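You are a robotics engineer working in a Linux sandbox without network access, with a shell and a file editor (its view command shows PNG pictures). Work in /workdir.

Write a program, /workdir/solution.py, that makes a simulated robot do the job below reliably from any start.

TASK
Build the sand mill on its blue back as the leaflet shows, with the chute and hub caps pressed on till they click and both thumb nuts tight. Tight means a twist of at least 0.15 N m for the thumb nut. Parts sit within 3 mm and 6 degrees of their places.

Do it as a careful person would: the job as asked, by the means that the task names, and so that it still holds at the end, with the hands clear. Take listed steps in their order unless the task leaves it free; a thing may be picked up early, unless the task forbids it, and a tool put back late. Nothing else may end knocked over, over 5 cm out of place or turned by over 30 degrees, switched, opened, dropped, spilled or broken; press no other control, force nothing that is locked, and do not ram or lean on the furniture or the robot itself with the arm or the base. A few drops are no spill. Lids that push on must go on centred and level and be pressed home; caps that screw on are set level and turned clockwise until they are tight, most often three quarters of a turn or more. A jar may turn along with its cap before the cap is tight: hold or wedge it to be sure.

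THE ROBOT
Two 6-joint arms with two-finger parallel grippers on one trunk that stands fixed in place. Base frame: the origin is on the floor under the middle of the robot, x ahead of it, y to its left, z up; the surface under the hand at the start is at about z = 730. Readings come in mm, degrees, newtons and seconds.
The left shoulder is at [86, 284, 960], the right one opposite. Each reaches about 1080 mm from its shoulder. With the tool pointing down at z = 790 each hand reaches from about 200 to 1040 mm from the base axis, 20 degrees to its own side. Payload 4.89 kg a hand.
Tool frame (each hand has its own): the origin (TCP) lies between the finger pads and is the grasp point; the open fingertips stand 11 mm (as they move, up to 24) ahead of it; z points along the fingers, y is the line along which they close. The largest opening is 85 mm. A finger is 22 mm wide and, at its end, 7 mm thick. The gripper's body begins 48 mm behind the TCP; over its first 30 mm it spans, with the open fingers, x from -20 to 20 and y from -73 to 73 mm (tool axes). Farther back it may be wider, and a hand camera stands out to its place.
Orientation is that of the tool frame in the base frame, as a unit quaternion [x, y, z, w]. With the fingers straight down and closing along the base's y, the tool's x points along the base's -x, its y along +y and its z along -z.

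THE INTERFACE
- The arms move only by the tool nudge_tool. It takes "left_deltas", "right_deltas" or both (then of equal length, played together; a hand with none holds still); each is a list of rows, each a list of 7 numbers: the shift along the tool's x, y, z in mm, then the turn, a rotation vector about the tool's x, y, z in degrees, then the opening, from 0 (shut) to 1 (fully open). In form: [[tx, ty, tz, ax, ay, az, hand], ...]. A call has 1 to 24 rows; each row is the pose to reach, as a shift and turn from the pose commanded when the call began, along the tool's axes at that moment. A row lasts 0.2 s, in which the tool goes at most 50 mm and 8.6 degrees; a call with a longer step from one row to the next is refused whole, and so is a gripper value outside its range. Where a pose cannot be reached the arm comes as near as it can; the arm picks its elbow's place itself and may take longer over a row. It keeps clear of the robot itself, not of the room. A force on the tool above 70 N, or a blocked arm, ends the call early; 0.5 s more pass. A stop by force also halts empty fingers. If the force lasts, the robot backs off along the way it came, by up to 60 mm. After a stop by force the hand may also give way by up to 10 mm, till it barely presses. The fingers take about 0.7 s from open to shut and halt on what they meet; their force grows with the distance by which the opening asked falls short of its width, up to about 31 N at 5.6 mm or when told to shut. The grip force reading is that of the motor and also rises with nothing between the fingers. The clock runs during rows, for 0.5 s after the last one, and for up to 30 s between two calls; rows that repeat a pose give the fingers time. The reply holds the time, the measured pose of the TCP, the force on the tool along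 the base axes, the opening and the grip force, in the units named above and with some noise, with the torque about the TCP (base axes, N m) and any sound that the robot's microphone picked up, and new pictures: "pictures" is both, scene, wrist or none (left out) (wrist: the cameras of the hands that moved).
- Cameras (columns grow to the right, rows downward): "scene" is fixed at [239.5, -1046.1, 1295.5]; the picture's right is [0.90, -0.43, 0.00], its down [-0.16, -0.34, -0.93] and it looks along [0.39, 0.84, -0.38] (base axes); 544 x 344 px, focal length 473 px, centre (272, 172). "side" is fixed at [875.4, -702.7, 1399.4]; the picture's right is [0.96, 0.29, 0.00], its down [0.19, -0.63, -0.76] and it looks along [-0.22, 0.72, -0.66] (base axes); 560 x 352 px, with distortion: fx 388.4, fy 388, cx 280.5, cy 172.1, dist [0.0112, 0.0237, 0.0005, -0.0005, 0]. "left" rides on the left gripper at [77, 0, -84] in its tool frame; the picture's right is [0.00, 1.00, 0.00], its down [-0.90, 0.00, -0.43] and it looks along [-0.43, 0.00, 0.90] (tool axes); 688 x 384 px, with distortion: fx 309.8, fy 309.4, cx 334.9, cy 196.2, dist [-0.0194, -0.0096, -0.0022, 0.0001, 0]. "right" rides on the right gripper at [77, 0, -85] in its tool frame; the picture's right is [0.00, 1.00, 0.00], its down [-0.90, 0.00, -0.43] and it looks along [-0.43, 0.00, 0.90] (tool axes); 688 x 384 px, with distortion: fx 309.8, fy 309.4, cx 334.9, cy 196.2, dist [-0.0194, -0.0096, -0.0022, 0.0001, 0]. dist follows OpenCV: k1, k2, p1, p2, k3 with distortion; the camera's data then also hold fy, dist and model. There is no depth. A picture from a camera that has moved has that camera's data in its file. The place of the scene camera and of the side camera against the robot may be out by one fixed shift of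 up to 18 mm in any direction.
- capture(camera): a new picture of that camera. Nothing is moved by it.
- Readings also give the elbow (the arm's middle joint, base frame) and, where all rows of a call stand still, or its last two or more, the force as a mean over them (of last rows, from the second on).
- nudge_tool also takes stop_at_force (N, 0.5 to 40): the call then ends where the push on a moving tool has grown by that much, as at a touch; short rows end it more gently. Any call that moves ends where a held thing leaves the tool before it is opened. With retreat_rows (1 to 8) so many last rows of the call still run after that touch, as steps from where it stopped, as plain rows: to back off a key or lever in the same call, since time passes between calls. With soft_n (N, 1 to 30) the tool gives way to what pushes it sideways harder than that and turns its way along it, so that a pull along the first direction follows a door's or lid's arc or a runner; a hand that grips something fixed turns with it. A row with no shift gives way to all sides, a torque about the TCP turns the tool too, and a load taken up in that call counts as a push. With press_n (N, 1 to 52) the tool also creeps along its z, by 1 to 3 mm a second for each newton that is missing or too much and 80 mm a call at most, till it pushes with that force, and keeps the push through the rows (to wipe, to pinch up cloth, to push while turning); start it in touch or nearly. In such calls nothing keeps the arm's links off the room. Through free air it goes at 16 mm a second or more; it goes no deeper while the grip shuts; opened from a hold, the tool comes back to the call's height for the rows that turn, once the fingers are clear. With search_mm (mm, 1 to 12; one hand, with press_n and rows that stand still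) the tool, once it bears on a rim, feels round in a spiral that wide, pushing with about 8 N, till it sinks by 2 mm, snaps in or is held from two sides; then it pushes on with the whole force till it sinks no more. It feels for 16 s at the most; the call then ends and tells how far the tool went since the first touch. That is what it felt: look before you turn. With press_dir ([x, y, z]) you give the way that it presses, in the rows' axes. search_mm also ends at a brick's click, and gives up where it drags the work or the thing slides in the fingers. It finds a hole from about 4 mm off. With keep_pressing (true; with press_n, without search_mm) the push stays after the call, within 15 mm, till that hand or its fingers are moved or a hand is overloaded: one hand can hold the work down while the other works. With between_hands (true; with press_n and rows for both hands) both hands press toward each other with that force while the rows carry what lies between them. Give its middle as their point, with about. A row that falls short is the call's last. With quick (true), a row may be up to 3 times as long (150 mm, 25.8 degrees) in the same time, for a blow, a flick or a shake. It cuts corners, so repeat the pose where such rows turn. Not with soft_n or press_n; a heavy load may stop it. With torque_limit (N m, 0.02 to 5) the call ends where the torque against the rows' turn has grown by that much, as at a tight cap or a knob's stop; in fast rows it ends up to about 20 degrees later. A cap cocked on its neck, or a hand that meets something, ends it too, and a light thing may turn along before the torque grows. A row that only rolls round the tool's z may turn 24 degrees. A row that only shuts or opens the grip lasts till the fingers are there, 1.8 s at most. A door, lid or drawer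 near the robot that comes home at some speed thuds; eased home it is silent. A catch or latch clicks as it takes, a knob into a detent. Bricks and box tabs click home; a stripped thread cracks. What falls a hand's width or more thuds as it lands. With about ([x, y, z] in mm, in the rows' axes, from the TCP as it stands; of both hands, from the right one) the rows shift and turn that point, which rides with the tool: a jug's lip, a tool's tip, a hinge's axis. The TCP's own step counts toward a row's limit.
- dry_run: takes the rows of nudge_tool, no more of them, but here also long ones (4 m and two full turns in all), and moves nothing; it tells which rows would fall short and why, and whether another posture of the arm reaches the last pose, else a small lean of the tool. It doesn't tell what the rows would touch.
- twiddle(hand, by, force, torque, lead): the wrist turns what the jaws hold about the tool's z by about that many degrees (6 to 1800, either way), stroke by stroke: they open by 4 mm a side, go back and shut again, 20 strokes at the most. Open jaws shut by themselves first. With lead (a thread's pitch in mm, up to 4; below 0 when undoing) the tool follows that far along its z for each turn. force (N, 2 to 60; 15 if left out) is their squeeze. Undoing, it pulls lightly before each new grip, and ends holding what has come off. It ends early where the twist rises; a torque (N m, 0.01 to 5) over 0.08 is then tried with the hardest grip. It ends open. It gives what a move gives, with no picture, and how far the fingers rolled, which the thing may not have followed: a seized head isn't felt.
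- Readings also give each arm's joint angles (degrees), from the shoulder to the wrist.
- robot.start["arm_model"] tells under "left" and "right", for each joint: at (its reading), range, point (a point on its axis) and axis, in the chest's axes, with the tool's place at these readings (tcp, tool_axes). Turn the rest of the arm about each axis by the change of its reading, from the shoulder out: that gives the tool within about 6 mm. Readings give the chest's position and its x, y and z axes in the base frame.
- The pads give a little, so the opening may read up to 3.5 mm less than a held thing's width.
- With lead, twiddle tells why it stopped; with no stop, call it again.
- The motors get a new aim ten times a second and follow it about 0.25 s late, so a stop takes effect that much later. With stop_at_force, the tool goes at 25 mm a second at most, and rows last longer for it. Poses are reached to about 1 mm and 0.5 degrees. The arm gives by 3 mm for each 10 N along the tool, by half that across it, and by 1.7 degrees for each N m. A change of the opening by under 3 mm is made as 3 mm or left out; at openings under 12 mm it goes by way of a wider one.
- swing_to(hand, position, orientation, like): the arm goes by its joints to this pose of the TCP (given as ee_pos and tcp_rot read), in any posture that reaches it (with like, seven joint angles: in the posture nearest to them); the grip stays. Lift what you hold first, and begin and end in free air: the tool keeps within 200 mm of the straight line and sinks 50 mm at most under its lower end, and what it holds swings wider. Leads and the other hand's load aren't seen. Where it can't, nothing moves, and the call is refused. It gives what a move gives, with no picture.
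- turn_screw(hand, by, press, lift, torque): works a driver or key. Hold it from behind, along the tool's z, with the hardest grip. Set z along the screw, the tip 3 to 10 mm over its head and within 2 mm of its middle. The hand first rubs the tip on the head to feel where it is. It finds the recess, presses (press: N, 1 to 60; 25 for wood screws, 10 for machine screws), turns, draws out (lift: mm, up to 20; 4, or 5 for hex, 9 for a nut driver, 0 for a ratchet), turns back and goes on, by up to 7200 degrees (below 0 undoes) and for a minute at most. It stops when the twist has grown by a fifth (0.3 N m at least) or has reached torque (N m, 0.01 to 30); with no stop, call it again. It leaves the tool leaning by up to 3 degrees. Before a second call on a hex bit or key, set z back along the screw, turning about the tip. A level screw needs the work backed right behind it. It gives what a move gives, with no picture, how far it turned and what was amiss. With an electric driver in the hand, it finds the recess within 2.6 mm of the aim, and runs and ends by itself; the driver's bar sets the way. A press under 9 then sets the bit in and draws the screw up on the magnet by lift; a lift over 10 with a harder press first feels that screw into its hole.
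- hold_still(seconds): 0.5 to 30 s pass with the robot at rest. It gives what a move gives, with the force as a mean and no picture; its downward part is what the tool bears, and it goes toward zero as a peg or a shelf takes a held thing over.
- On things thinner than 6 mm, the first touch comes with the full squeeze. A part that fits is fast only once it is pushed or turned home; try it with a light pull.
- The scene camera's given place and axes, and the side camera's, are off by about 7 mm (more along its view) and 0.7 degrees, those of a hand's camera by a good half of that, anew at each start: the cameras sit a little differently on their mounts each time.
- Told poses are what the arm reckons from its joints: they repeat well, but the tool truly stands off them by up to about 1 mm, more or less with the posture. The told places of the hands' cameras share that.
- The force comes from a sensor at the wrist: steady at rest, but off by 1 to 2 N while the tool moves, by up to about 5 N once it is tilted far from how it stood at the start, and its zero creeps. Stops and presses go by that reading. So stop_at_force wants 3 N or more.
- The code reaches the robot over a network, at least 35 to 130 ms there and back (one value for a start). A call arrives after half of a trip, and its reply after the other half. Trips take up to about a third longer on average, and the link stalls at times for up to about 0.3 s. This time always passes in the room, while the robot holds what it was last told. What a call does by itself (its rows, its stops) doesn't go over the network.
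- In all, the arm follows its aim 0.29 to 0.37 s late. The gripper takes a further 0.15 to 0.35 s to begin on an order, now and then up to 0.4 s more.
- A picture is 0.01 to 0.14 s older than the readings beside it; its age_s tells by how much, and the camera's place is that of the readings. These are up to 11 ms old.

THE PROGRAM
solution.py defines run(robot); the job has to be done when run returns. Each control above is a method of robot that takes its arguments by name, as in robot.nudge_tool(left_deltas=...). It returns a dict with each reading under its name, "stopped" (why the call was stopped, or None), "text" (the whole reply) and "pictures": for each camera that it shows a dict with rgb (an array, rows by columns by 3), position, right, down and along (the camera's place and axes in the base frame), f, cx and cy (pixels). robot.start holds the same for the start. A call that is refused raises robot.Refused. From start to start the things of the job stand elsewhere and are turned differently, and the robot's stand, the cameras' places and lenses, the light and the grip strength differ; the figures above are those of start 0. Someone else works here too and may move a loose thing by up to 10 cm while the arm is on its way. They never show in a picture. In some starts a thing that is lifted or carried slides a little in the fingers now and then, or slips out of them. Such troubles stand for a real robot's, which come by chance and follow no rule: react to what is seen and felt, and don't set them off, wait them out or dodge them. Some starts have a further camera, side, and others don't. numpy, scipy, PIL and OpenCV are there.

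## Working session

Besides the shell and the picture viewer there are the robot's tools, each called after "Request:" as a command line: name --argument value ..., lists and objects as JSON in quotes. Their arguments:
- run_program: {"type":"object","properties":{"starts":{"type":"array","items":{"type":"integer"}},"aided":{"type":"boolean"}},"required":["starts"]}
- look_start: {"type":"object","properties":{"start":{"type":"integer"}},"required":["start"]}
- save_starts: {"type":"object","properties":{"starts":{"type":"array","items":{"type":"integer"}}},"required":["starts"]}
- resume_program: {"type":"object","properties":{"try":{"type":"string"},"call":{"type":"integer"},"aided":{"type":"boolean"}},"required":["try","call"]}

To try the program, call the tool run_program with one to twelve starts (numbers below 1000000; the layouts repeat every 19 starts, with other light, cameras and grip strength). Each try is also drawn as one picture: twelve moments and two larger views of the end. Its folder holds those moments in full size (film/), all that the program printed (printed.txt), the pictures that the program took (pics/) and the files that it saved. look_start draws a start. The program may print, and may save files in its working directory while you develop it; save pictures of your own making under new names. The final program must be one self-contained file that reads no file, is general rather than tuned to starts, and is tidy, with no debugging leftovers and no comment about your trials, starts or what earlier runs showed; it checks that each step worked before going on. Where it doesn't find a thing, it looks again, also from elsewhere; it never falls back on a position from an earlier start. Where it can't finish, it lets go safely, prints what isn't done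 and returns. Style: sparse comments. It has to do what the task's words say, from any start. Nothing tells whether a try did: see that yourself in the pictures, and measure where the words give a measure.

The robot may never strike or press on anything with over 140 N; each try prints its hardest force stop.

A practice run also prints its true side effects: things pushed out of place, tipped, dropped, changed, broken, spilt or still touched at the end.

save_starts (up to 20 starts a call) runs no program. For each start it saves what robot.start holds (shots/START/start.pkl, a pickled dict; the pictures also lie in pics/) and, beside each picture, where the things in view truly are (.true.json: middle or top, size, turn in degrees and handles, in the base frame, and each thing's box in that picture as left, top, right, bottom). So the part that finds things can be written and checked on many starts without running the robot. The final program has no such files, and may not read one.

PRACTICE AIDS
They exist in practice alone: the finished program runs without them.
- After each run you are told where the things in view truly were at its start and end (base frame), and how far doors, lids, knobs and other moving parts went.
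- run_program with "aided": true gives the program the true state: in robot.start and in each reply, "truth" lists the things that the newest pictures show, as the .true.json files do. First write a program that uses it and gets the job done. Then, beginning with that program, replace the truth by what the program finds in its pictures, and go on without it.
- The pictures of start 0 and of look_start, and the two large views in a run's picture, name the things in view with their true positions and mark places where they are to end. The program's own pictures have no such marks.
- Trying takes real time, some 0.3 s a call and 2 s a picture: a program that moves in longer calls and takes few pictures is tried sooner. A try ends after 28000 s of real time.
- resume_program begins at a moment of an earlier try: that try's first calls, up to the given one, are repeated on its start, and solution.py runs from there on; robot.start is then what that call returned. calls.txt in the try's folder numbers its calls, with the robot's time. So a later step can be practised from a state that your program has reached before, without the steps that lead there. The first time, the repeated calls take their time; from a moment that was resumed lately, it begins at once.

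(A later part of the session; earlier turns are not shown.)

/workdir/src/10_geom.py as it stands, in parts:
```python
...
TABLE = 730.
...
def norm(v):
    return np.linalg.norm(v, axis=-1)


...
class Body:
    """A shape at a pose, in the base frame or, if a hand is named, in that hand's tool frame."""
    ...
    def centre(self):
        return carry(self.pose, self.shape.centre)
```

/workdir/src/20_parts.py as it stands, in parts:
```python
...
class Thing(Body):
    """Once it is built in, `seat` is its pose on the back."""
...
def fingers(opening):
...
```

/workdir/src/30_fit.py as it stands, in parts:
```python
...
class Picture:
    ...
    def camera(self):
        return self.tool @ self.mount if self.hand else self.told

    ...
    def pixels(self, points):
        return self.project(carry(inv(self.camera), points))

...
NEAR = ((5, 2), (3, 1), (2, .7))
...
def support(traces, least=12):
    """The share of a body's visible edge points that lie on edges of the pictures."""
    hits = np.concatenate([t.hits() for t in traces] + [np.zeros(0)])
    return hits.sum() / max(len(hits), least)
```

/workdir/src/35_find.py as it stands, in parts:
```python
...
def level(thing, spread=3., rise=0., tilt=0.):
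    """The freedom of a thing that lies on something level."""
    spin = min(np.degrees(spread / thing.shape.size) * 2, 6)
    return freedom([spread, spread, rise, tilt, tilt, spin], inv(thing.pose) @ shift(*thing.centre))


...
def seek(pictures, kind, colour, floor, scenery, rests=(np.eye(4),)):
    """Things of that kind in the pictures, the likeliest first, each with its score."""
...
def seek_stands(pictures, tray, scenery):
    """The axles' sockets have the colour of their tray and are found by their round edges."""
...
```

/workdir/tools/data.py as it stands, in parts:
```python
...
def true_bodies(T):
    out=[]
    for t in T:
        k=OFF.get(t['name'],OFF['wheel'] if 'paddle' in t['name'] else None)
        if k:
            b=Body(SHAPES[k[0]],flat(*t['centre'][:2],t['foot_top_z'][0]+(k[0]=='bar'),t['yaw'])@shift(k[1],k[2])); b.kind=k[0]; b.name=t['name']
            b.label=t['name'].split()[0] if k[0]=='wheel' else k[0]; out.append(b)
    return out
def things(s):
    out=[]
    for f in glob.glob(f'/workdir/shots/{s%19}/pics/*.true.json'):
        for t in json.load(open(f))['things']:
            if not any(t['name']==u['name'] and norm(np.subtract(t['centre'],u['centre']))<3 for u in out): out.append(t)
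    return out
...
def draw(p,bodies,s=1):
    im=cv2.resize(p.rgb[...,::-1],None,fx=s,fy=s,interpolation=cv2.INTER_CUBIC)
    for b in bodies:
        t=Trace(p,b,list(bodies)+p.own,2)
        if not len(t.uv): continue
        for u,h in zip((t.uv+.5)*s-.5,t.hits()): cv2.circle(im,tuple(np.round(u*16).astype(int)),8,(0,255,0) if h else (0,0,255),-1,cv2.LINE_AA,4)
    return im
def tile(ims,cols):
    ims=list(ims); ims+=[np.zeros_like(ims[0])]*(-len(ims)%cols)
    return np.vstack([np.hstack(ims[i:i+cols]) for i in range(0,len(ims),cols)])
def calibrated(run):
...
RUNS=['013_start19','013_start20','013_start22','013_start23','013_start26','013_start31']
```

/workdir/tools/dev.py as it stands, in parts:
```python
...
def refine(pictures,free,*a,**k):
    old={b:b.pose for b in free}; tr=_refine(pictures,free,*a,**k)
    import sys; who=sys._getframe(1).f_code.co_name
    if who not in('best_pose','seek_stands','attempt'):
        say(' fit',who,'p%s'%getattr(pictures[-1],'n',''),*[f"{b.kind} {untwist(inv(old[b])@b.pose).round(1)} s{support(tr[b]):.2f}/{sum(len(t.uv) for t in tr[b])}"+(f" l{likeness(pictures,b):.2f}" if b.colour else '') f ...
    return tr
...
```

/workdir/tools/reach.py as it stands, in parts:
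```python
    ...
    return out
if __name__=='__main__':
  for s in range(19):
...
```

```bash
cd /workdir; grep -n "Trying\|STEP\|~true\|!" runs/015_start38/printed.txt | cut -c1-170 | head -48; echo; awk '/STEP 9/{c++} c==1' runs/015_start38/printed.txt | cut -c1-200 | head -32
```

```text
16:[42 t75 r104]    ~true p18 sand mill back [724.0, -13.0, 762.0] yaw -92.0 tilt 0 [730.0, 794.0]
18:[42 t75 r104] STEP 0 axle None
26:[55 t98 r134]   ~true p21 steel axle [762.0, -26.0, 774.0] yaw -122.0 tilt 1 [748.0, 800.0]
30:[62 t107 r144]    ~true p22 steel axle [761.0, -26.0, 761.0] yaw -122.0 tilt 0 [735.0, 787.0]
34:[62 t107 r144] STEP 1 axle None
42:[75 t130 r173]   ~true p25 steel axle [710.0, 2.0, 774.0] yaw -90.0 tilt 2 [748.0, 800.0]
46:[82 t139 r184]    ~true p26 steel axle [709.0, 2.0, 761.0] yaw -90.0 tilt 0 [735.0, 787.0]
50:[82 t139 r184] STEP 2 axle None
56:Trying again: the axle was not gripped.
58:[93 t159 r201] STEP 2 axle None
71:[115 t190 r241]   ~true p34 steel axle [657.0, -22.0, 775.0] yaw -106.0 tilt 1 [749.0, 801.0]
75:[122 t199 r251]    ~true p35 steel axle [655.0, -23.0, 761.0] yaw -106.0 tilt 0 [735.0, 787.0]
79:[122 t199 r251] STEP 3 chute pink
88:[136 t226 r284]   ~true p38 sand chute [759.0, 19.0, 768.0] yaw -90.0 tilt 0 [751.0, 785.0]
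91:[140 t233 r293] ! heard: snap
95:[146 t241 r302]    ~true p39 sand chute [759.0, 19.0, 752.0] yaw -91.0 tilt 0 [735.0, 769.0]
99:[146 t241 r302] STEP 4 wheel red
110:[167 t277 r340]    ~true p43 red paddle wheel [761.0, -25.0, 758.0] yaw -32.0 tilt 0 [743.0, 773.0]
114:[167 t277 r340] STEP 5 wheel yellow
125:[187 t310 r375]    ~true p47 yellow paddle wheel [709.0, 2.0, 758.0] yaw -76.0 tilt 0 [743.0, 773.0]
129:[187 t310 r376] STEP 6 wheel green
140:[207 t342 r411]    ~true p51 green paddle wheel [656.0, -23.0, 758.0] yaw -167.0 tilt 0 [743.0, 773.0]
144:[207 t342 r411] STEP 7 hopper orange
157:[232 t386 r470]   ~true p57 sand mill back [722.0, -12.0, 762.0] yaw -93.0 tilt 0 [730.0, 794.0]
158:[232 t386 r470]   ~true p57 steel axle [759.0, -25.0, 761.0] yaw -123.0 tilt 0 [735.0, 787.0]
159:[232 t386 r470]   ~true p57 steel axle [655.0, -20.0, 761.0] yaw -107.0 tilt 0 [735.0, 787.0]
160:[232 t386 r470]   ~true p57 green paddle wheel [655.0, -20.0, 758.0] yaw -168.0 tilt 0 [743.0, 773.0]
161:[232 t386 r470]   ~true p57 sand hopper [818.0, -16.0, 785.0] yaw -93.0 tilt 2 [764.0, 807.0]
166:[241 t397 r485]    ~true p59 sand hopper [818.0, -17.0, 755.0] yaw -93.0 tilt 0 [735.0, 776.0]
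171:[243 t400 r489] STEP 8 foot teal
183:[265 t438 r531]    ~true p65 mill foot [613.0, -7.0, 755.0] yaw -93.0 tilt 0 [735.0, 776.0]
188:[267 t440 r534] STEP 9 bar white
202:[305 t504 r650]   ~true p77 sand mill back [727.0, 0.0, 762.0] yaw -93.0 tilt 0 [730.0, 794.0]
203:[305 t504 r650]   ~true p77 cross bar [707.0, -2.0, 799.0] yaw -93.0 tilt 6 [789.0, 809.0]
204:[305 t504 r650]   ~true p77 steel axle [764.0, -14.0, 761.0] yaw -124.0 tilt 0 [735.0, 787.0]
205:[305 t504 r650]   ~true p77 red paddle wheel [765.0, -15.0, 758.0] yaw -32.0 tilt 0 [743.0, 773.0]
206:[305 t504 r650]   ~true p77 steel axle [714.0, 15.0, 761.0] yaw -92.0 tilt 0 [735.0, 787.0]
207:[305 t504 r650]   ~true p77 yellow paddle wheel [714.0, 15.0, 758.0] yaw -78.0 tilt 0 [743.0, 773.0]
208:[305 t504 r650]   ~true p77 steel axle [660.0, -8.0, 761.0] yaw -108.0 tilt 0 [735.0, 787.0]
209:[305 t504 r650]   ~true p77 green paddle wheel [660.0, -8.0, 758.0] yaw -168.0 tilt 0 [743.0, 773.0]
210:[305 t504 r650]   ~true p77 sand hopper [824.0, -6.0, 755.0] yaw -93.0 tilt 0 [735.0, 776.0]
211:[305 t504 r650]   ~true p77 mill foot [618.0, 6.0, 755.0] yaw -93.0 tilt 0 [735.0, 776.0]
212:[305 t504 r650]   ~true p77 sand chute [765.0, 31.0, 752.0] yaw -93.0 tilt 0 [735.0, 769.0]
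220:[329 t550 r752]   ~true p85 sand mill back [730.0, 3.0, 762.0] yaw -94.0 tilt 0 [730.0, 794.0]
221:[329 t550 r752]   ~true p85 steel axle [767.0, -11.0, 761.0] yaw -124.0 tilt 0 [735.0, 787.0]
222:[329 t550 r752]   ~true p85 red paddle wheel [768.0, -12.0, 758.0] yaw -32.0 tilt 0 [743.0, 773.0]
223:[329 t550 r752]   ~true p85 steel axle [717.0, 18.0, 761.0] yaw -92.0 tilt 0 [735.0, 787.0]
224:[329 t550 r752]   ~true p85 yellow paddle wheel [717.0, 19.0, 758.0] yaw -79.0 tilt 0 [743.0, 773.0]

[267 t440 r534] STEP 9 bar white
[267 t440 r534]  plan r bar 0.5 lean 0 head 12/-8 0.1s
[267 t440 r534] inspect r bar[ 758.6 -218.3  742.   -87.8] [ 718.6 -218.8  766.8  153.4]
[269 t443 r537]   fit inspect p67 bar [ 0.2 -0.3  0.1  0.2 -1.7  0. ] s0.85/1062 l0.60
[269 t443 r537]  = True
[269 t443 r537]  plan r bar 0.7 lean 2 head 12/-8 0.0s
[277 t457 r551]  held p68 [-0.3  0.1 -0.1 -0.3  0.  -0.1] s0.86/540 l0.37 w15.3
[277 t457 r551]  fit fit_back p68 back [ 0.  0.  0.  0.  0. -0.] s1.00/172 l0.54
[285 t469 r570]  fit fit_back p72 back [-0.  -1.1  0.   0.   0.   0. ] s0.89/509 l0.54
[288 t474 r576]  fit line_up p73 back [ 0.4 -2.8  0.   0.   0.   0.1] s0.74/251 l0.52 bar [ 0.   0.  -0.   0.   0.1 -0.1] s0.87/519 l0.36
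[290 t475 r579]  fit line_up p74 back [-0.1 -2.3  0.   0.   0.   0. ] s0.67/250 l0.51 bar [-0.   0.  -0.1 -0.   0.  -0. ] s0.88/519 l0.37
[295 t481 r586]  fit line_up p75 back [-0.  -0.7  0.   0.   0.   0. ] s0.96/166 l0.52 bar [ 0.4 -0.1  0.5  0.3  1.  -0.4] s0.83/555 l0.38
[297 t482 r589]  fit line_up p76 back [ 0.2 -0.5  0.   0.   0.  -0. ] s0.96/171 l0.51 bar [-0.2  0.  -0.1 -0.1  0.3  0.1] s0.84/554 l0.38
[299 t485 r593] feel
[305 t504 r650]   ~true p77 sand mill back [727.0, 0.0, 762.0] yaw -93.0 tilt 0 [730.0, 794.0]
[305 t504 r650]   ~true p77 cross bar [707.0, -2.0, 799.0] yaw -93.0 tilt 6 [789.0, 809.0]
[305 t504 r650]   ~true p77 steel axle [764.0, -14.0, 761.0] yaw -124.0 tilt 0 [735.0, 787.0]
[305 t504 r650]   ~true p77 red paddle wheel [765.0, -15.0, 758.0] yaw -32.0 tilt 0 [743.0, 773.0]
[305 t504 r650]   ~true p77 steel axle [714.0, 15.0, 761.0] yaw -92.0 tilt 0 [735.0, 787.0]
[305 t504 r650]   ~true p77 yellow paddle wheel [714.0, 15.0, 758.0] yaw -78.0 tilt 0 [743.0, 773.0]
[305 t504 r650]   ~true p77 steel axle [660.0, -8.0, 761.0] yaw -108.0 tilt 0 [735.0, 787.0]
[305 t504 r650]   ~true p77 green paddle wheel [660.0, -8.0, 758.0] yaw -168.0 tilt 0 [743.0, 773.0]
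[305 t504 r650]   ~true p77 sand hopper [824.0, -6.0, 755.0] yaw -93.0 tilt 0 [735.0, 776.0]
[305 t504 r650]   ~true p77 mill foot [618.0, 6.0, 755.0] yaw -93.0 tilt 0 [735.0, 776.0]
[305 t504 r650]   ~true p77 sand chute [765.0, 31.0, 752.0] yaw -93.0 tilt 0 [735.0, 769.0]
[305 t504 r650]  fit line_up p77 back [-0.4 -0.   0.   0.   0.   0.1] s0.05/171 l0.36 bar [ 0.6 -0.1  1.7  1.1  2.3 -0.5] s0.74/544 l0.39
[308 t507 r655]  held p78 [-0.2  0.1  0.2 -2.  -0.6 -0.4] s0.83/545 l0.42 w15.3
[308 t507 r655]  fit fit_back p78 back [-5.   3.3  0.   0.   0.  -2.4] s0.26/201 l0.44
[316 t519 r673]  fit fit_back p82 back [-0.1 -2.7  0.   0.   0.   0.1] s0.96/381 l0.51
[319 t524 r679]  fit line_up p83 back [ 0.  -4.6  0.   0.   0.  -0. ] s0.70/265 l0.53 bar [-0.3  0.  -0.4 -0.2  0.6  0.2] s0.84/549 l0.34
[321 t526 r682]  fit line_up p84 back [ 0.2 -1.2  0.   0.   0.   0. ] s0.97/182 l0.52 bar [-0.1  0.1 -0.2  0.   0.3  0.1] s0.81/548 l0.36
[323 t528 r686] feel
```

```bash
cd /workdir; grep -n "Trying\|~true\|!" runs/015_start40/printed.txt | cut -c1-170 | head -30; echo; awk '/STEP 9/{c++} c==1' runs/015_start40/printed.txt | cut -c1-200 | head -24; grep -A16 "STEP 4" runs/015_start40/printed.txt | cut -c1-200 | head -5
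```

```text
30:[63 t96 r133]   ~true p27 steel axle [726.0, 57.0, 773.0] yaw -110.0 tilt 1 [747.0, 799.0]
34:[70 t106 r143]    ~true p28 steel axle [725.0, 58.0, 761.0] yaw -110.0 tilt 0 [735.0, 787.0]
46:[84 t131 r174]   ~true p31 steel axle [741.0, -1.0, 781.0] yaw -110.0 tilt 13 [755.0, 807.0]
50:[91 t140 r184]    ~true p32 steel axle [760.0, -9.0, 743.0] yaw -116.0 tilt 101 [734.0, 751.0]
62:[104 t164 r211]   ~true p35 steel axle [792.0, -22.0, 774.0] yaw -125.0 tilt 1 [748.0, 800.0]
66:[111 t174 r222]    ~true p36 steel axle [791.0, -21.0, 761.0] yaw -125.0 tilt 0 [735.0, 787.0]
78:[125 t202 r255]   ~true p39 sand chute [691.0, 29.0, 769.0] yaw 41.0 tilt 0 [752.0, 786.0]
82:[131 t211 r267] ! heard: snap
86:[137 t219 r277]    ~true p41 sand mill back [740.0, 22.0, 762.0] yaw 40.0 tilt 0 [730.0, 794.0]
87:[137 t219 r277]    ~true p41 sand chute [692.0, 28.0, 752.0] yaw 40.0 tilt 0 [735.0, 769.0]
102:[158 t258 r319]    ~true p45 red paddle wheel [725.0, 59.0, 758.0] yaw 160.0 tilt 0 [743.0, 773.0]
115:[176 t288 r352]   ~true p49 yellow paddle wheel [738.0, 1.0, 769.0] yaw 40.0 tilt 0 [754.0, 784.0]
121:[194 t341 r440]   ~true p52 steel axle [761.0, -4.0, 743.0] yaw -100.0 tilt 102 [734.0, 752.0]
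122:[194 t341 r440]   ~true p52 sand chute [694.0, 27.0, 752.0] yaw 40.0 tilt 0 [735.0, 769.0]
128:[206 t370 r482]    ~true p54 sand mill back [732.0, 23.0, 762.0] yaw 40.0 tilt 0 [730.0, 794.0]
129:[206 t370 r482]    ~true p54 steel axle [784.0, -20.0, 761.0] yaw -125.0 tilt 0 [735.0, 787.0]
130:[206 t370 r482]    ~true p54 red paddle wheel [717.0, 60.0, 758.0] yaw 160.0 tilt 0 [743.0, 773.0]
131:[206 t370 r482]    ~true p54 steel axle [764.0, -5.0, 738.0] yaw -98.0 tilt 90 [734.0, 742.0]
132:[206 t370 r482]    ~true p54 yellow paddle wheel [741.0, 0.0, 758.0] yaw 40.0 tilt 4 [740.0, 775.0]
133:[206 t370 r482]    ~true p54 steel axle [717.0, 60.0, 761.0] yaw -110.0 tilt 0 [735.0, 787.0]
134:[206 t370 r482]    ~true p54 sand chute [684.0, 29.0, 752.0] yaw 40.0 tilt 0 [735.0, 769.0]
148:[226 t402 r517]   ~true p59 steel axle [782.0, -19.0, 761.0] yaw -127.0 tilt 1 [735.0, 787.0]
149:[226 t402 r517]   ~true p59 red paddle wheel [716.0, 62.0, 758.0] yaw 160.0 tilt 0 [743.0, 773.0]
150:[226 t402 r517]   ~true p59 steel axle [762.0, -4.0, 738.0] yaw -98.0 tilt 90 [734.0, 742.0]
151:[226 t402 r517]   ~true p59 yellow paddle wheel [740.0, 2.0, 758.0] yaw 41.0 tilt 4 [740.0, 775.0]
152:[226 t402 r517]   ~true p59 steel axle [715.0, 61.0, 761.0] yaw -110.0 tilt 0 [735.0, 787.0]
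153:[226 t402 r517]   ~true p59 green paddle wheel [783.0, -20.0, 786.0] yaw 160.0 tilt 5 [768.0, 804.0]
154:[226 t402 r517]   ~true p59 sand chute [683.0, 31.0, 752.0] yaw 40.0 tilt 0 [735.0, 769.0]
159:[236 t419 r541]    ~true p60 sand mill back [729.0, 25.0, 762.0] yaw 40.0 tilt 0 [730.0, 794.0]
160:[236 t419 r541]    ~true p60 yellow paddle wheel [737.0, 1.0, 758.0] yaw 44.0 tilt 4 [740.0, 775.0]

[285 t510 r645] STEP 9 bar white
[285 t510 r645]  plan r bar 1.8 lean 0 head -47/70 0.1s
[285 t510 r645] inspect r bar[ 818.7 -204.   742.   -94.6] [ 830.8 -203.9  766.8 -146.3]
[287 t513 r648]   fit inspect p73 bar [ 0.4  0.2 -0.1  0.2 -1.4 -0.5] s0.78/954 l0.63
[287 t513 r648]  = True
[287 t513 r648]  plan r bar 2.1 lean 1 head -47/70 0.0s
[295 t530 r666]  held p74 [ 0.   0.4 -0.4  0.   0.2  0.1] s0.80/567 l0.32 w14.8
[295 t530 r666]  fit fit_back p74 back [0.1 0.1 0.  0.  0.  0. ] s1.00/196 l0.48
Trying again: the blue back is not to be seen.
[303 t544 r686] recover
[137 t219 r277] STEP 4 wheel red
[137 t219 r277]  plan l wheel 1.4 lean 0 head 27/-70 0.2s
[137 t219 r277] inspect l wheel[847.1 259.1 734.  -25.5] [847.1 259.1 767.2   0. ]
[140 t226 r285]   fit inspect p42 wheel [-0.6 -0.5  0.   0.   0.  -0.1] s0.89/565 l0.84
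[140 t226 r285]  = True
```

```bash
cd /workdir; sed -n 38,54p runs/015_start40/printed.txt | cut -c1-210; awk '$1>=74 && $1<=91' runs/015_start40/calls_dev.txt | cut -c1-210; sed -n 50,62p runs/015_start38/printed.txt | cut -c1-200
cat > tools/show.py <<'E'
# show.py run scale cols n n n ... -> v/s.png with the believed edges drawn
exec(open('/workdir/tools/data.py').read()) if 'pics_of' not in globals() else None
def load(run,n):
    d=pickle.load(open(f'/workdir/runs/{run}/p{n:03d}.pkl','rb')); shot=dict(d['shot'],rgb=np.ascontiguousarray(cv2.imread(f'/workdir/runs/{run}/p{n:03d}.png')[...,::-1]))
    p=Picture(shot,d['hand'],d['tool'],d['opening']); p.mount=d['mount']; p.own=[Body(fingers(p.opening),np.eye(4),p.hand)]; T=[]
    for k,c,pose,h,s in d['things']: t=Thing(k,c,pose); t.hand,t.seat=h,s; T.append(t)
    p.n=n; return p,T
if __name__=='__main__' and sys.argv[0].endswith('show.py'):
    run,s,cols=sys.argv[1],float(sys.argv[2]),int(sys.argv[3]); ims=[]
    for n in sys.argv[4:]:
        p,T=load(run,int(n.rstrip('r'))); im=draw(p,[] if n.endswith('r') else [t for t in T if t.kind!='tray' and t.hand in(None,p.hand)],s)
        cv2.putText(im,n,(5,20),0,.7,(0,255,255),2); ims.append(im)
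    cv2.imwrite('/workdir/v/s.png',tile(ims,cols))
E
python3 tools/show.py 015_start40 1.2 2 30r 31r 31 32
```

```text
[70 t106 r144] STEP 1 axle None
[70 t106 r144]  plan l axle 0.1 lean 0 head -4/-3 0.0s
[70 t106 r144] inspect l stand[666.  345.1 734.   94.3] [666.  345.1 788.8 172.9]
[72 t109 r147]   fit inspect p29 stand [ 0.5 -3.   0.   0.   0.   0. ] s0.71/129
[72 t109 r147]  = True
[72 t109 r147]  plan l axle 0.1 lean 0 head -4/-3 0.0s
[80 t124 r165]  held p30 [  1.1   0.4   8.1   0.3 -13.7   1. ] s0.86/72  w5.9
[80 t124 r165]  fit fit_back p30 back [-0.  -0.4  0.   0.   0.   0. ] s0.92/514 l0.89
[84 t131 r174]   ~true p31 steel axle [741.0, -1.0, 781.0] yaw -110.0 tilt 13 [755.0, 807.0]
[84 t131 r174]  fit line_up p31 back [-0.3  0.   0.   0.   0.   0.1] s0.89/423 l0.88 axle [ 0.2 -0.2 -0.  -0.1 -0.1 -0. ] s0.80/69
[86 t134 r177]  let_go at [-14.3 -13.8   5.3   0.2   0.   29.3]
[88 t137 r180] confirm l axle[738.7   1.2 734.2  69.2]
[91 t140 r184]    ~true p32 steel axle [760.0, -9.0, 743.0] yaw -116.0 tilt 101 [734.0, 751.0]
[91 t140 r184]   fit fit_back p32 back [ 0.4  0.2  0.   0.   0.  -0. ] s0.94/843 l0.88
[91 t140 r184]   fit confirm p32 axle [ 0.4 -0.3  0.1  0.3  0.1 -0. ] s0.47/68
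[91 t140 r184]  = True
[91 t140 r184] STEP 2 axle None
74 t112.6 l 2r [-0.1  0.1  2.1 -0.  -0.1  0.   0.3]  -> [669.1, 345.7, 836.9] F[-0.1, -0.7, 0.1] T[0.08, -0.01, 0.0] w22.0 j6 -16.2 
75 t115.7 l 12r [ 0.   0.  48.2 -0.  -0.   0.   0.3] {'stop_at_force': 5} -> [669.4, 345.8, 788.6] F[-0.2, -0.2, 0.5] T[0.03, -0.02, 0.02] w22.0 j6 -16.2 
76 t117.5 l 3r [0. 0. 0. 0. 0. 0. 0.]  -> [669.4, 345.7, 788.7] F[-0.1, -0.8, 1.1] T[0.09, -0.01, 0.01] w5.9 j6 -16.7 
77 t119.1 l 4r [  0.  -0. -20.   0.   0.   0.   0.]  -> [669.3, 345.9, 808.3] F[-0.2, -1.4, -0.5] T[0.2, -0.02, 0.0] w5.9 j6 -16.7 
78 t120.7 l 4r [  0.1  -0.  -61.2   0.   -0.   -0.    0. ]  -> [668.8, 345.5, 869.9] F[0.2, -0.7, -0.2] T[0.11, 0.05, 0.0] w5.9 j6 -16.7 
79 t123.8 l 12r [-133.1 -324.8   -0.1   -0.    -0.1   24.     0. ]  -> [739.0, 1.4, 869.9] F[-0.3, -0.8, 0.0] T[0.1, -0.05, -0.01] w5.9 j6 -13.0 
81 t125.5 l 2r [-0.  0. -8.  0.  0.  0.  0.]  -> [739.1, 1.9, 877.7] F[-0.1, -1.4, -0.1] T[0.19, -0.02, 0.0] w5.9 j6 -13.0 
82 t126.8 l 3r [-9.9 -1.   1.2 -0.4 13.8 -0.2  0. ]  -> [746.7, -4.3, 876.5] F[-0.3, 0.0, 0.3] T[-0.04, -0.04, -0.01] w5.9 j6 -11.5 
83 t130.8 l 16r [-16.   -0.7  65.8  -0.    0.   -0.    0. ] {'stop_at_force': 5} -> [746.4, -4.4, 808.7] F[-0.2, 0.6, 0.2] T[-0.12, -0.03, 0.02] w5.9 j6 -11.5 
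85 t132.2 l 2r [-0.4 -0.5  1.9  0.1  0.1 -0.1  0. ]  -> [746.1, -5.1, 806.7] F[-0.1, -0.8, 0.4] T[0.07, -0.01, -0.02] w5.9 j6 -10.9 
86 t134.0 l 5r [-3.3 -0.1 13.6 -0.  -0.1  0.1  0. ] {'stop_at_force': 5} -> [746.1, -5.1, 796.1] F[0.2, 0.2, 0.9] T[-0.03, 0.0, 0.02] w5.9 j6 -10.9 stopped in row 5 (left hand): the force on the tool changed by
87 t135.8 l 3r [0.  0.  0.  0.  0.  0.  0.3]  -> [746.1, -5.1, 796.1] F[0.0, 0.0, 0.6] T[-0.02, -0.01, 0.02] w22.0 j6 -10.9 
88 t137.4 l 4r [  6.    0.2 -24.3  -0.    0.    0.    0.3]  -> [746.1, -5.0, 821.1] F[-0.2, -0.1, -0.9] T[0.0, 0.0, 0.0] w22.0 j6 -10.9 
89 t139.2 l 2r [  4.8   0.1 -19.5   0.    0.    0.    1. ]  -> [745.9, -4.9, 841.0] F[0.2, -0.2, -0.6] T[0.0, 0.05, 0.0] w84.8 j6 -10.9 
90 t140.3 l 2r [ 1.1  0.  -4.9 -0.   0.  -0.   1. ]  -> [746.3, -4.8, 846.2] F[-0.8, -0.3, -0.6] T[0.03, -0.09, -0.01] w84.8 j6 -10.9 
[82 t139 r184] STEP 2 axle None
[82 t139 r184]  plan r axle 0.1 lean 0 head 1/-5 0.0s
[82 t139 r184] inspect r stand[ 791.  -205.2  734.    92.4] [ 791.  -205.2  788.8  -26.6]
[85 t145 r190]   fit inspect p27 stand [-1.  -0.8  0.   0.   0.  -0. ] s0.31/129
[85 t145 r190]  = True
[85 t145 r190]  plan r axle 0.1 lean 0 head 1/-5 0.0s
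Trying again: the axle was not gripped.
[90 t155 r198] recover
[93 t159 r201] STEP 2 axle None
[93 t159 r201] survey ((0 -290 330) (0 -120 380))
[97 t163 r207]   missing [('axle', None)]
[97 t163 r207] survey ((0 290 330) (0 120 380))
[102 t169 r214]   moved bar[ 759.4 -224.8  742.   -88.1] [ 1.6 -6.4  0. ]
```

View /workdir/v/s.png

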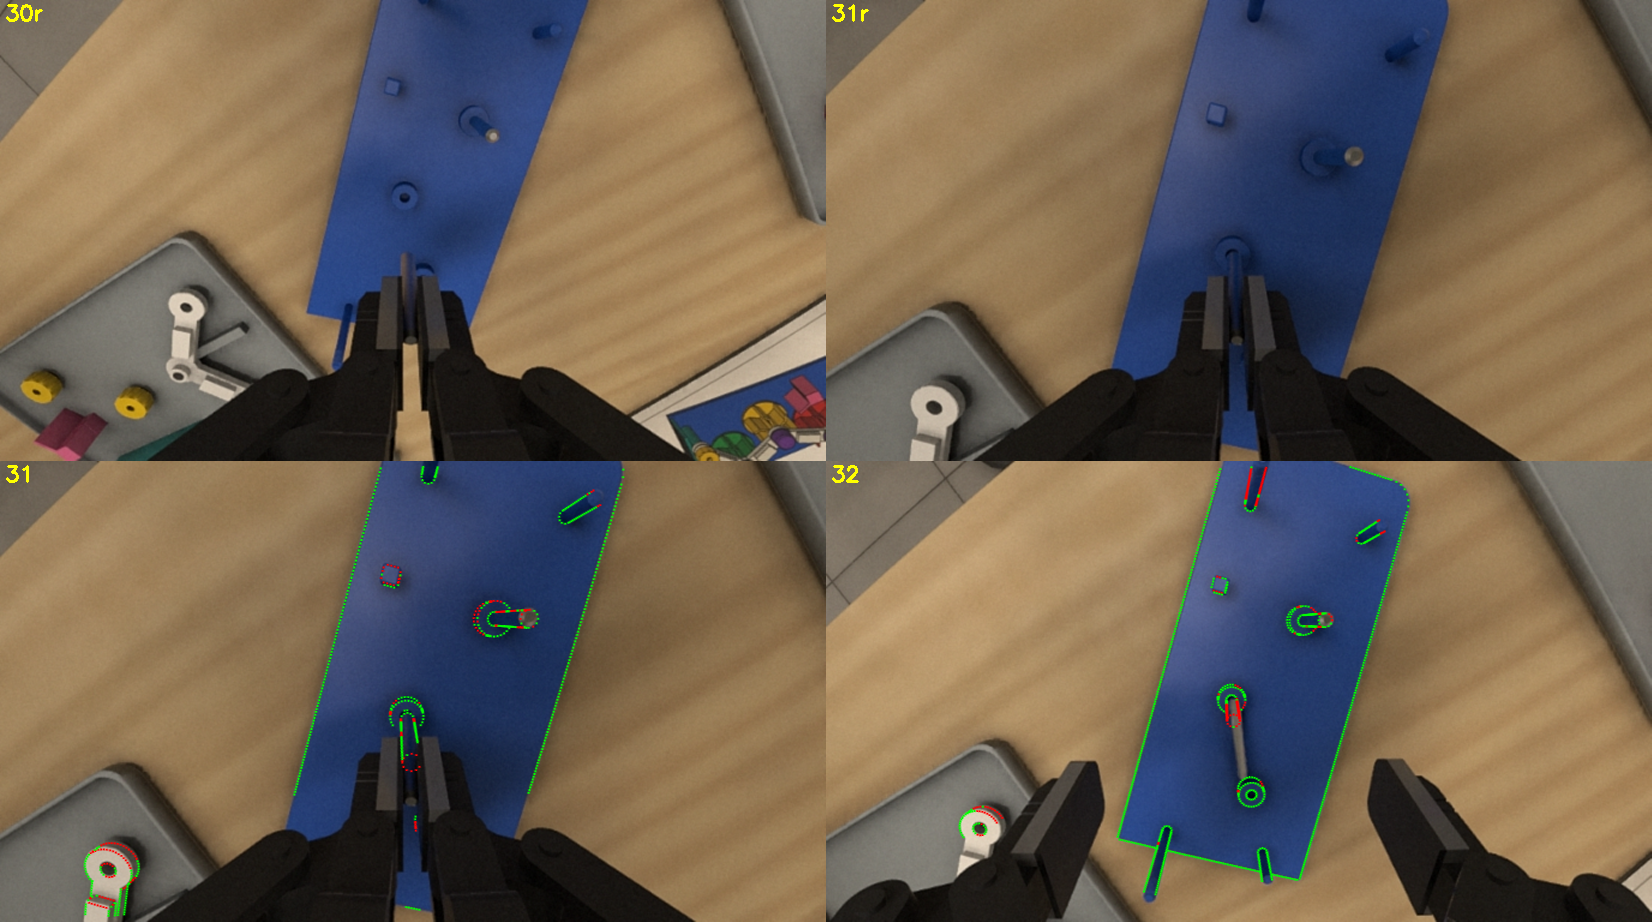

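```bash
cd /workdir; python3 tools/show.py 015_start38 1.2 2 68 72 73 75; grep "^p72 \|^p73 \|^p75 \|^p65 " runs/015_start38/truth.txt | tr ' ' '\n' | tr '\n' ' ' | grep -o "p[0-9][0-9] \|sand_mill_back[^t]*t[0-9]\|cross_bar[^t]*t[0-9]"; sed -n 144,187p runs/015_start38/printed.txt | grep -v true | cut -c1-200
```

```text
p65 
sand_mill_back[722.0, -12.0, 762.0]y-93t0
cross_bar[748.0, -209.0, 748.0]y-88t2
p72 
sand_mill_back[722.0, -12.0, 762.0]y-93t0
cross_bar[697.0, -6.0, 908.0]y-145t0
p73 
sand_mill_back[722.0, -12.0, 762.0]y-93t0
cross_bar[713.0, -1.0, 805.0]y-93t0
p75 
sand_mill_back[722.0, -12.0, 762.0]y-93t0
cross_bar[708.0, -2.0, 805.0]y-93t2
[207 t342 r411] STEP 7 hopper orange
[207 t342 r411]  plan r hopper 11.1 lean 12 head -25/-30 0.3s
[207 t342 r411] inspect r hopper[ 971.  -256.6  730.  -105.5] [ 969.  -257.6  764.4   46.4]
[210 t349 r417]   fit inspect p52 hopper [-1.3  0.2  0.   0.   0.   0.3] s0.92/452 l0.86
[210 t349 r417]  = True
[210 t349 r418]  plan r hopper 12.3 lean 12 head -25/-30 0.3s
[219 t368 r440]  held p53 [-0.5 -0.3  3.2  1.5 -1.   0.2] s0.38/427 l0.75 w77.7
[219 t368 r440]  fit fit_back p53 back [-0.3  0.1  0.   0.   0.  -0.3] s0.97/324 l0.72
[222 t372 r446]  fit fit_back p54 back [ 0.  0.  0.  0.  0. -0.] s1.00/512 l0.74
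[225 t376 r452]  fit line_up p55 back [-0.8 -0.4  0.   0.   0.  -0.1] s0.98/298 l0.70 hopper [ 0.8  0.4  0.3  0.7 -0.9  0.4] s0.43/427 l0.75
[225 t376 r452]  held p55 [ 0.5 -0.4 -1.   1.2 -0.6 -0.5] s0.53/427 l0.76 w77.7
[227 t378 r456]  fit line_up p56 back [ 0.   0.1  0.   0.   0.  -0. ] s0.95/294 l0.70 hopper [ 0.2 -0.1  0.4  0.2 -0.5  0. ] s0.55/428 l0.77
[227 t378 r456]  held p56 [ 0.2  0.1 -0.3  0.6 -0.   0.3] s0.57/428 l0.77 w77.7
[232 t386 r470]  fit line_up p57 back [-1.9 -0.6  0.   0.   0.  -1.1] s0.65/202 l0.67 hopper [-0.1 -0.3  0.8 -2.  -0.6 -0.7] s0.82/427 l0.79
[234 t388 r473]  fit line_up p58 back [ 0.4 -0.   0.   0.   0.   0.1] s0.77/200 l0.67 hopper [-0.1 -0.1  0.1 -0.3 -0.4 -0.4] s0.91/425 l0.78
[236 t392 r478]  let_go at [ 0.4 87.8  5.1 -0.2 -0.  -0. ]
[238 t395 r482] confirm r hopper[809.9 -16.  735.  -93.1]
[241 t397 r485]   fit fit_back p59 back [ 0.3 -0.9  0.   0.   0.   0. ] s0.98/156 l0.60
[243 t400 r489]   fit fit_back p60 back [-0. -0.  0.  0.  0.  0.] s1.00/647 l0.74
[243 t400 r489]   fit confirm p59 hopper [-0.  -0.2 -0.2 -0.  -0.   0.1] s0.96/439 l0.74
[243 t400 r489]  = True
[243 t400 r489] STEP 8 foot teal
[243 t400 r489]  plan r foot 1.9 lean 0 head 85/50 0.1s
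[243 t400 r489] inspect r foot[ 767.  -327.1  734.   -87.7] [ 755.5 -327.6  780.8   90. ]
[245 t404 r493]   fit inspect p61 foot [0.3 0.8 0.  0.  0.  0. ] s0.97/450 l0.70
[245 t404 r493]  = True
[245 t404 r493]  plan r foot 1.9 lean 0 head 85/50 0.0s
[253 t418 r506]  held p62 [-0.5  0.1 -0.5  0.4 -0.2  0.2] s0.96/275 l0.66 w4.8
[253 t418 r506]  fit fit_back p62 back [-0.3 -0.   0.   0.   0.   0.1] s0.98/503 l0.67
[255 t420 r511]  fit fit_back p63 back [ 0. -0.  0.  0.  0.  0.] s1.00/589 l0.68
[258 t425 r517]  fit line_up p64 back [-0.2  0.3  0.   0.   0.   0.2] s0.96/442 l0.68 foot [-0.1  0.1 -0.   0.   0.1  0. ] s0.88/277 l0.67
[260 t431 r523]  let_go at [  -0.4 -105.7    5.    -0.     0.1    0. ]
[262 t434 r527] confirm r foot[616.5  -7.  735.  -92.8]
[265 t438 r531]   fit fit_back p65 back [ 0.3  0.1  0.   0.   0.  -0.1] s0.98/553 l0.69
[267 t440 r534]   fit fit_back p66 back [ 0.1 -2.2  0.   0.   0.  -0. ] s0.99/486 l0.68
[267 t440 r534]   fit confirm p65 foot [ 0.8  0.7  0.  -0.2 -0.1  0.2] s0.98/449 l0.65
[267 t440 r534]  = True
```

View /workdir/v/s.png

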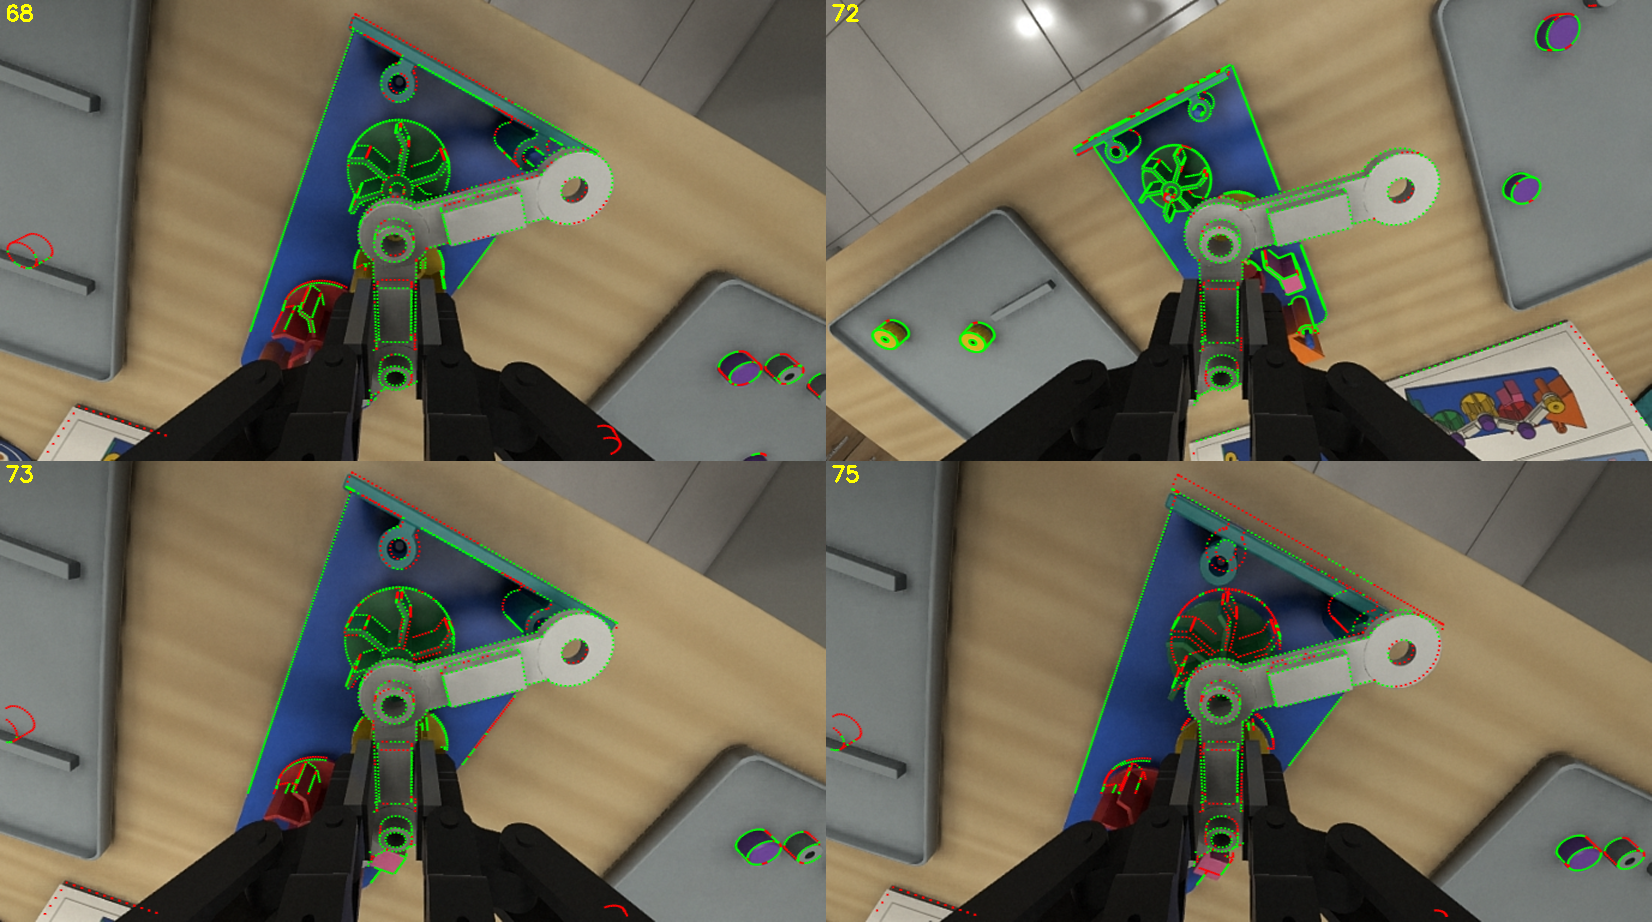

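```bash
cd /workdir; for k in axle chute wheel hopper foot; do echo "confirm $k:" $(cat runs/015_*/printed.txt | grep "fit confirm.* $k" | sed 's/.*\] s/s/'); done; echo "inspect stand:" $(cat runs/015_*/printed.txt | grep "fit inspect.* stand" | sed 's/.*stand //'); echo held; cat runs/015_*/printed.txt | grep " held p" | sed 's/.*held //' | sort -t w -k2 | head -40; grep -h " new \|missing" runs/015_start38/printed.txt | head -3 | cut -c1-900
cat > /tmp/st.py <<'E'
exec(open('/workdir/tools/data.py').read()); exec(open('/workdir/tools/show.py').read())
import re
for run in ['015_start38','015_start40','015_start41','015_start45']+RUNS:
    s=int(run.split('start')[1]); B=[b for b in true_bodies(things(s)) if b.kind=='axle']
    if run in RUNS:
        ps,_,back=calibrated(run); ps=[p for p in ps if p.camera[2,3]>950]
    else:
        L=[load(run,n) for n in range(3,16)]; L=[(p,T) for p,T in L if len(T)<2]; back=L[-1][1][0]
        ps=[p for p,T in L if p.camera[2,3]>1000]
    out=[]
    for sc,tray in seek(ps,'tray','grey',lambda p:TABLE,[back]):
        if sc>.95:
            for v,st in seek_stands(ps,tray,[back]):
                tr=refine(ps,{st:level(st,1.5)},[],NEAR[1:])[st]
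                out.append(f"v{v:.2f} s{support(tr):.2f} e{min(norm(b.centre[:2]-st.centre[:2]) for b in B):.0f}")
    print(run,len(ps),out)
E
python3 /tmp/st.py
```

```text
confirm axle: s0.93/68 s1.00/68 s0.94/68 s0.82/68 s0.47/68 s0.69/68 s0.84/68 s0.71/68 s0.81/68 s0.97/68 s0.97/68 s0.91/68
confirm chute: s0.99/191 l0.69 s0.87/189 l0.72 s0.86/189 l0.80
confirm wheel: s0.90/542 l0.84 s0.89/548 l0.80 s0.90/546 l0.85 s0.88/552 l0.80 s0.25/570 l0.55 s0.85/540 l0.80 s0.84/471 l0.85 s0.95/551 l0.74 s0.89/548 l0.76
confirm hopper: s0.96/439 l0.74 s0.94/458 l0.75
confirm foot: s0.98/449 l0.65 s0.98/407 l0.69
inspect stand: [0.6 0.3 0. 0. 0. 0. ] s0.88/129 [0.5 0.3 0. 0. 0. 0. ] s0.84/129 [-1. -0.8 0. 0. 0. -0. ] s0.31/129 [-0.1 0.5 0. 0. 0. 0. ] s0.74/129 [0.7 0.3 0. 0. 0. 0. ] s0.83/129 [ 0.5 -3. 0. 0. 0. 0. ] s0.71/129 [0.1 0. 0. 0. 0. 0. ] s0.85/129 [-1.2 -0.1 0. 0. 0. -0. ] s0.37/129 [-0.5 -1.3 0. 0. 0. 0. ] s0.46/128 [ 1.6 -0.9 0. 0. 0. 0. ] s0.75/129 [ 0.1 -0.7 0. 0. 0. 0. ] s0.92/129 [ 0. -0.3 0. 0. 0. 0. ] s0.90/129 [-0.2 -0.9 0. 0. 0. 0. ] s0.88/129
held
p74 [ 0.   0.4 -0.4  0.   0.2  0.1] s0.80/567 l0.32 w14.8
p68 [-0.3  0.1 -0.1 -0.3  0.  -0.1] s0.86/540 l0.37 w15.3
p78 [-0.2  0.1  0.2 -2.  -0.6 -0.4] s0.83/545 l0.42 w15.3
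p86 [-0.1  0.2  0.3 -2.4 -0.4 -0.6] s0.76/556 l0.35 w15.6
p37 [ 0.2  0.2  1.3  0.1 -2.2  1.5] s0.84/187 l0.72 w15.9
p38 [-0.1  0.3  0.2 -0.3  0.1  1.1] s0.95/186 l0.84 w16.0
p42 [-0.2  0.2  0.4 -0.1 -0.1 -0.3] s0.86/187 l0.73 w16.1
p62 [-0.5  0.1 -0.5  0.4 -0.2  0.2] s0.96/275 l0.66 w4.8
p68 [ 0.   0.4 -0.4  0.   0.3  0. ] s0.92/273 l0.70 w4.9
p26 [-0.3  0.3  0.2 -0.7 -1.4  0. ] s0.68/84  w5.9
p30 [  1.1   0.4   8.1   0.3 -13.7   1. ] s0.86/72  w5.9
p34 [ 0.   0.   0.2 -0.7 -0.9  0. ] s0.67/83  w5.9
p43 [-0.1  0.2  0.7  0.1  0.1  0.2] s0.82/513 l0.84 w51.1
p46 [-0.6 -0.1  0.9  0.  -0.2 -0.2] s0.73/479 l0.84 w51.1
p47 [ 0.4  0.2  0.4  0.2 -0.2 -0.3] s0.82/513 l0.80 w51.1
p50 [ 0.4 -0.1  0.6  0.2 -0.6 -0. ] s0.82/510 l0.82 w51.1
p57 [-0.5  0.2  0.8 -0.1 -0.3 -0.1] s0.80/511 l0.73 w51.1
p59 [-0.6 -0.1  0.  -0.  -0.3  0.1] s0.79/506 l0.75 w51.1
p41 [-0.2  0.1  0.5  0.2 -0.2 -0.1] s0.79/503 l0.81 w51.3
p45 [ 0.3  0.1  0.4 -0.2 -0.4  0. ] s0.81/503 l0.83 w51.3
p49 [ 0.4  0.1 -0.2  0.1 -0.3  0.1] s0.81/503 l0.81 w51.3
p13 [ 0.2  0.1 -0.   0.4  1.5  0. ] s0.83/65  w6.0
p17 [-0.4  0.3 -0.1  0.1  0.7  0. ] s0.74/58  w6.0
p20 [ 0.   0.   0.3 -0.7 -1.2  0. ] s0.60/84  w6.0
p21 [ 2.3  0.2  8.8  0.1 -3.   0.3] s0.85/66  w6.0
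p24 [ 0.1  0.2  0.3 -0.5 -1.2  0. ] s0.78/85  w6.0
p29 [-0.  -0.  -0.2  0.7  1.3  0. ] s0.74/85  w6.0
p33 [ 0.1  0.   0.3  0.5 -1.2 -0. ] s0.78/86  w6.0
p33 [-0.4  0.1  0.2 -0.4 -1.5  0. ] s0.76/85  w6.0
p37 [-0.3 -0.2  0.2  1.  -1.1 -0. ] s0.84/86  w6.0
p62 [-0.8  0.4  0.5 -0.1  0.1  0. ] s0.83/434 l0.81 w76.0
p53 [-0.5 -0.3  3.2  1.5 -1.   0.2] s0.38/427 l0.75 w77.7
p55 [ 0.5 -0.4 -1.   1.2 -0.6 -0.5] s0.53/427 l0.76 w77.7
p56 [ 0.2  0.1 -0.3  0.6 -0.   0.3] s0.57/428 l0.77 w77.7
[30 t46 r73]   new leaflet[954.7  28.8 729.2  -2.6] tray[ 748.4 -283.7  730.    92.4] tray[771.4 316.  730.   90.1] stand[ 791.  -205.2  734.    92.4] stand[676.9 388.9 734.   90.1] stand[677. 339. 734.  90.] chute[ 709.1 -363.1  734.   -87.7] wheel[867.7 277.9 734.   27.9] wheel[849.9 389.3 734.  -12.7] wheel[770.  302.1 734.   21.3] hopper[ 971.  -256.6  730.  -105.5] foot[ 767.  -327.1  734.   -87.7] bar[ 757.9 -218.4  742.   -87.8] nut[ 699.2 -278.8  734.   -12.9] nut[ 656.  -357.8  734.    25.5] cap[769.8 368.1 734.  -14.3] cap[791.  214.4 734.    0.8] cap[689.1 257.1 734.   28.5]
[97 t163 r207]   missing [('axle', None)]
[102 t169 r214]   new stand[677.2 289.3 734.   90.1]
015_start38 3 ['v0.22 s0.34 e507', 'v0.28 s0.62 e1', 'v0.25 s0.49 e5', 'v0.24 s0.75 e2']
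015_start40 3 ['v0.27 s0.50 e5', 'v0.22 s0.55 e4']
015_start41 4 ['v0.32 s0.76 e1', 'v0.27 s0.56 e4', 'v0.27 s0.75 e1', 'v0.24 s0.36 e506']
015_start45 3 ['v0.28 s0.61 e2', 'v0.27 s0.73 e2']
013_start19 8 ['v0.37 s0.81 e0', 'v0.34 s0.73 e1', 'v0.30 s0.76 e1']
013_start20 8 ['v0.37 s0.77 e1', 'v0.36 s0.82 e1', 'v0.30 s0.82 e0']
013_start22 6 ['v0.35 s0.64 e1', 'v0.31 s0.66 e1', 'v0.28 s0.63 e1']
013_start23 8 ['v0.36 s0.79 e50', 'v0.27 s0.83 e0', 'v0.25 s0.50 e5']
013_start26 7 ['v0.37 s0.53 e2', 'v0.35 s0.53 e2', 'v0.27 s0.57 e2']
013_start31 6 ['v0.37 s0.81 e2', 'v0.37 s0.83 e1', 'v0.33 s0.85 e1']
```

```bash
cd /workdir; cat > /tmp/st2.py <<'E'
exec(open('/workdir/tools/data.py').read()); exec(open('/workdir/tools/show.py').read())
ims=[]
for run,ns in (('015_start38',(14,19,23)),('015_start40',(14,25,29)),('015_start41',(10,12,16)),('015_start45',(14,28,32))):
    s=int(run.split('start')[1]); B=[b for b in true_bodies(things(s)) if b.kind=='axle']; c=np.mean([b.centre for b in B],0)
    for n in ns:
        p,T=load(run,n); u=p.pixels(c[None])[0].astype(int); w=95 if p.camera[2,3]>1000 else 140
        im=cv2.copyMakeBorder(p.rgb[...,::-1],400,400,400,400,0); u=np.clip(u,-200,800)+400
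        im=cv2.resize(im[u[1]-w//2:u[1]+w//2,u[0]-w:u[0]+w],(560,280),interpolation=cv2.INTER_CUBIC); cv2.putText(im,f'{run[-2:]} {n}',(5,20),0,.7,(0,255,255),2); ims.append(im)
cv2.imwrite('v/s.png',tile(ims,3))
E
python3 /tmp/st2.py
```

```text
(no output)
```

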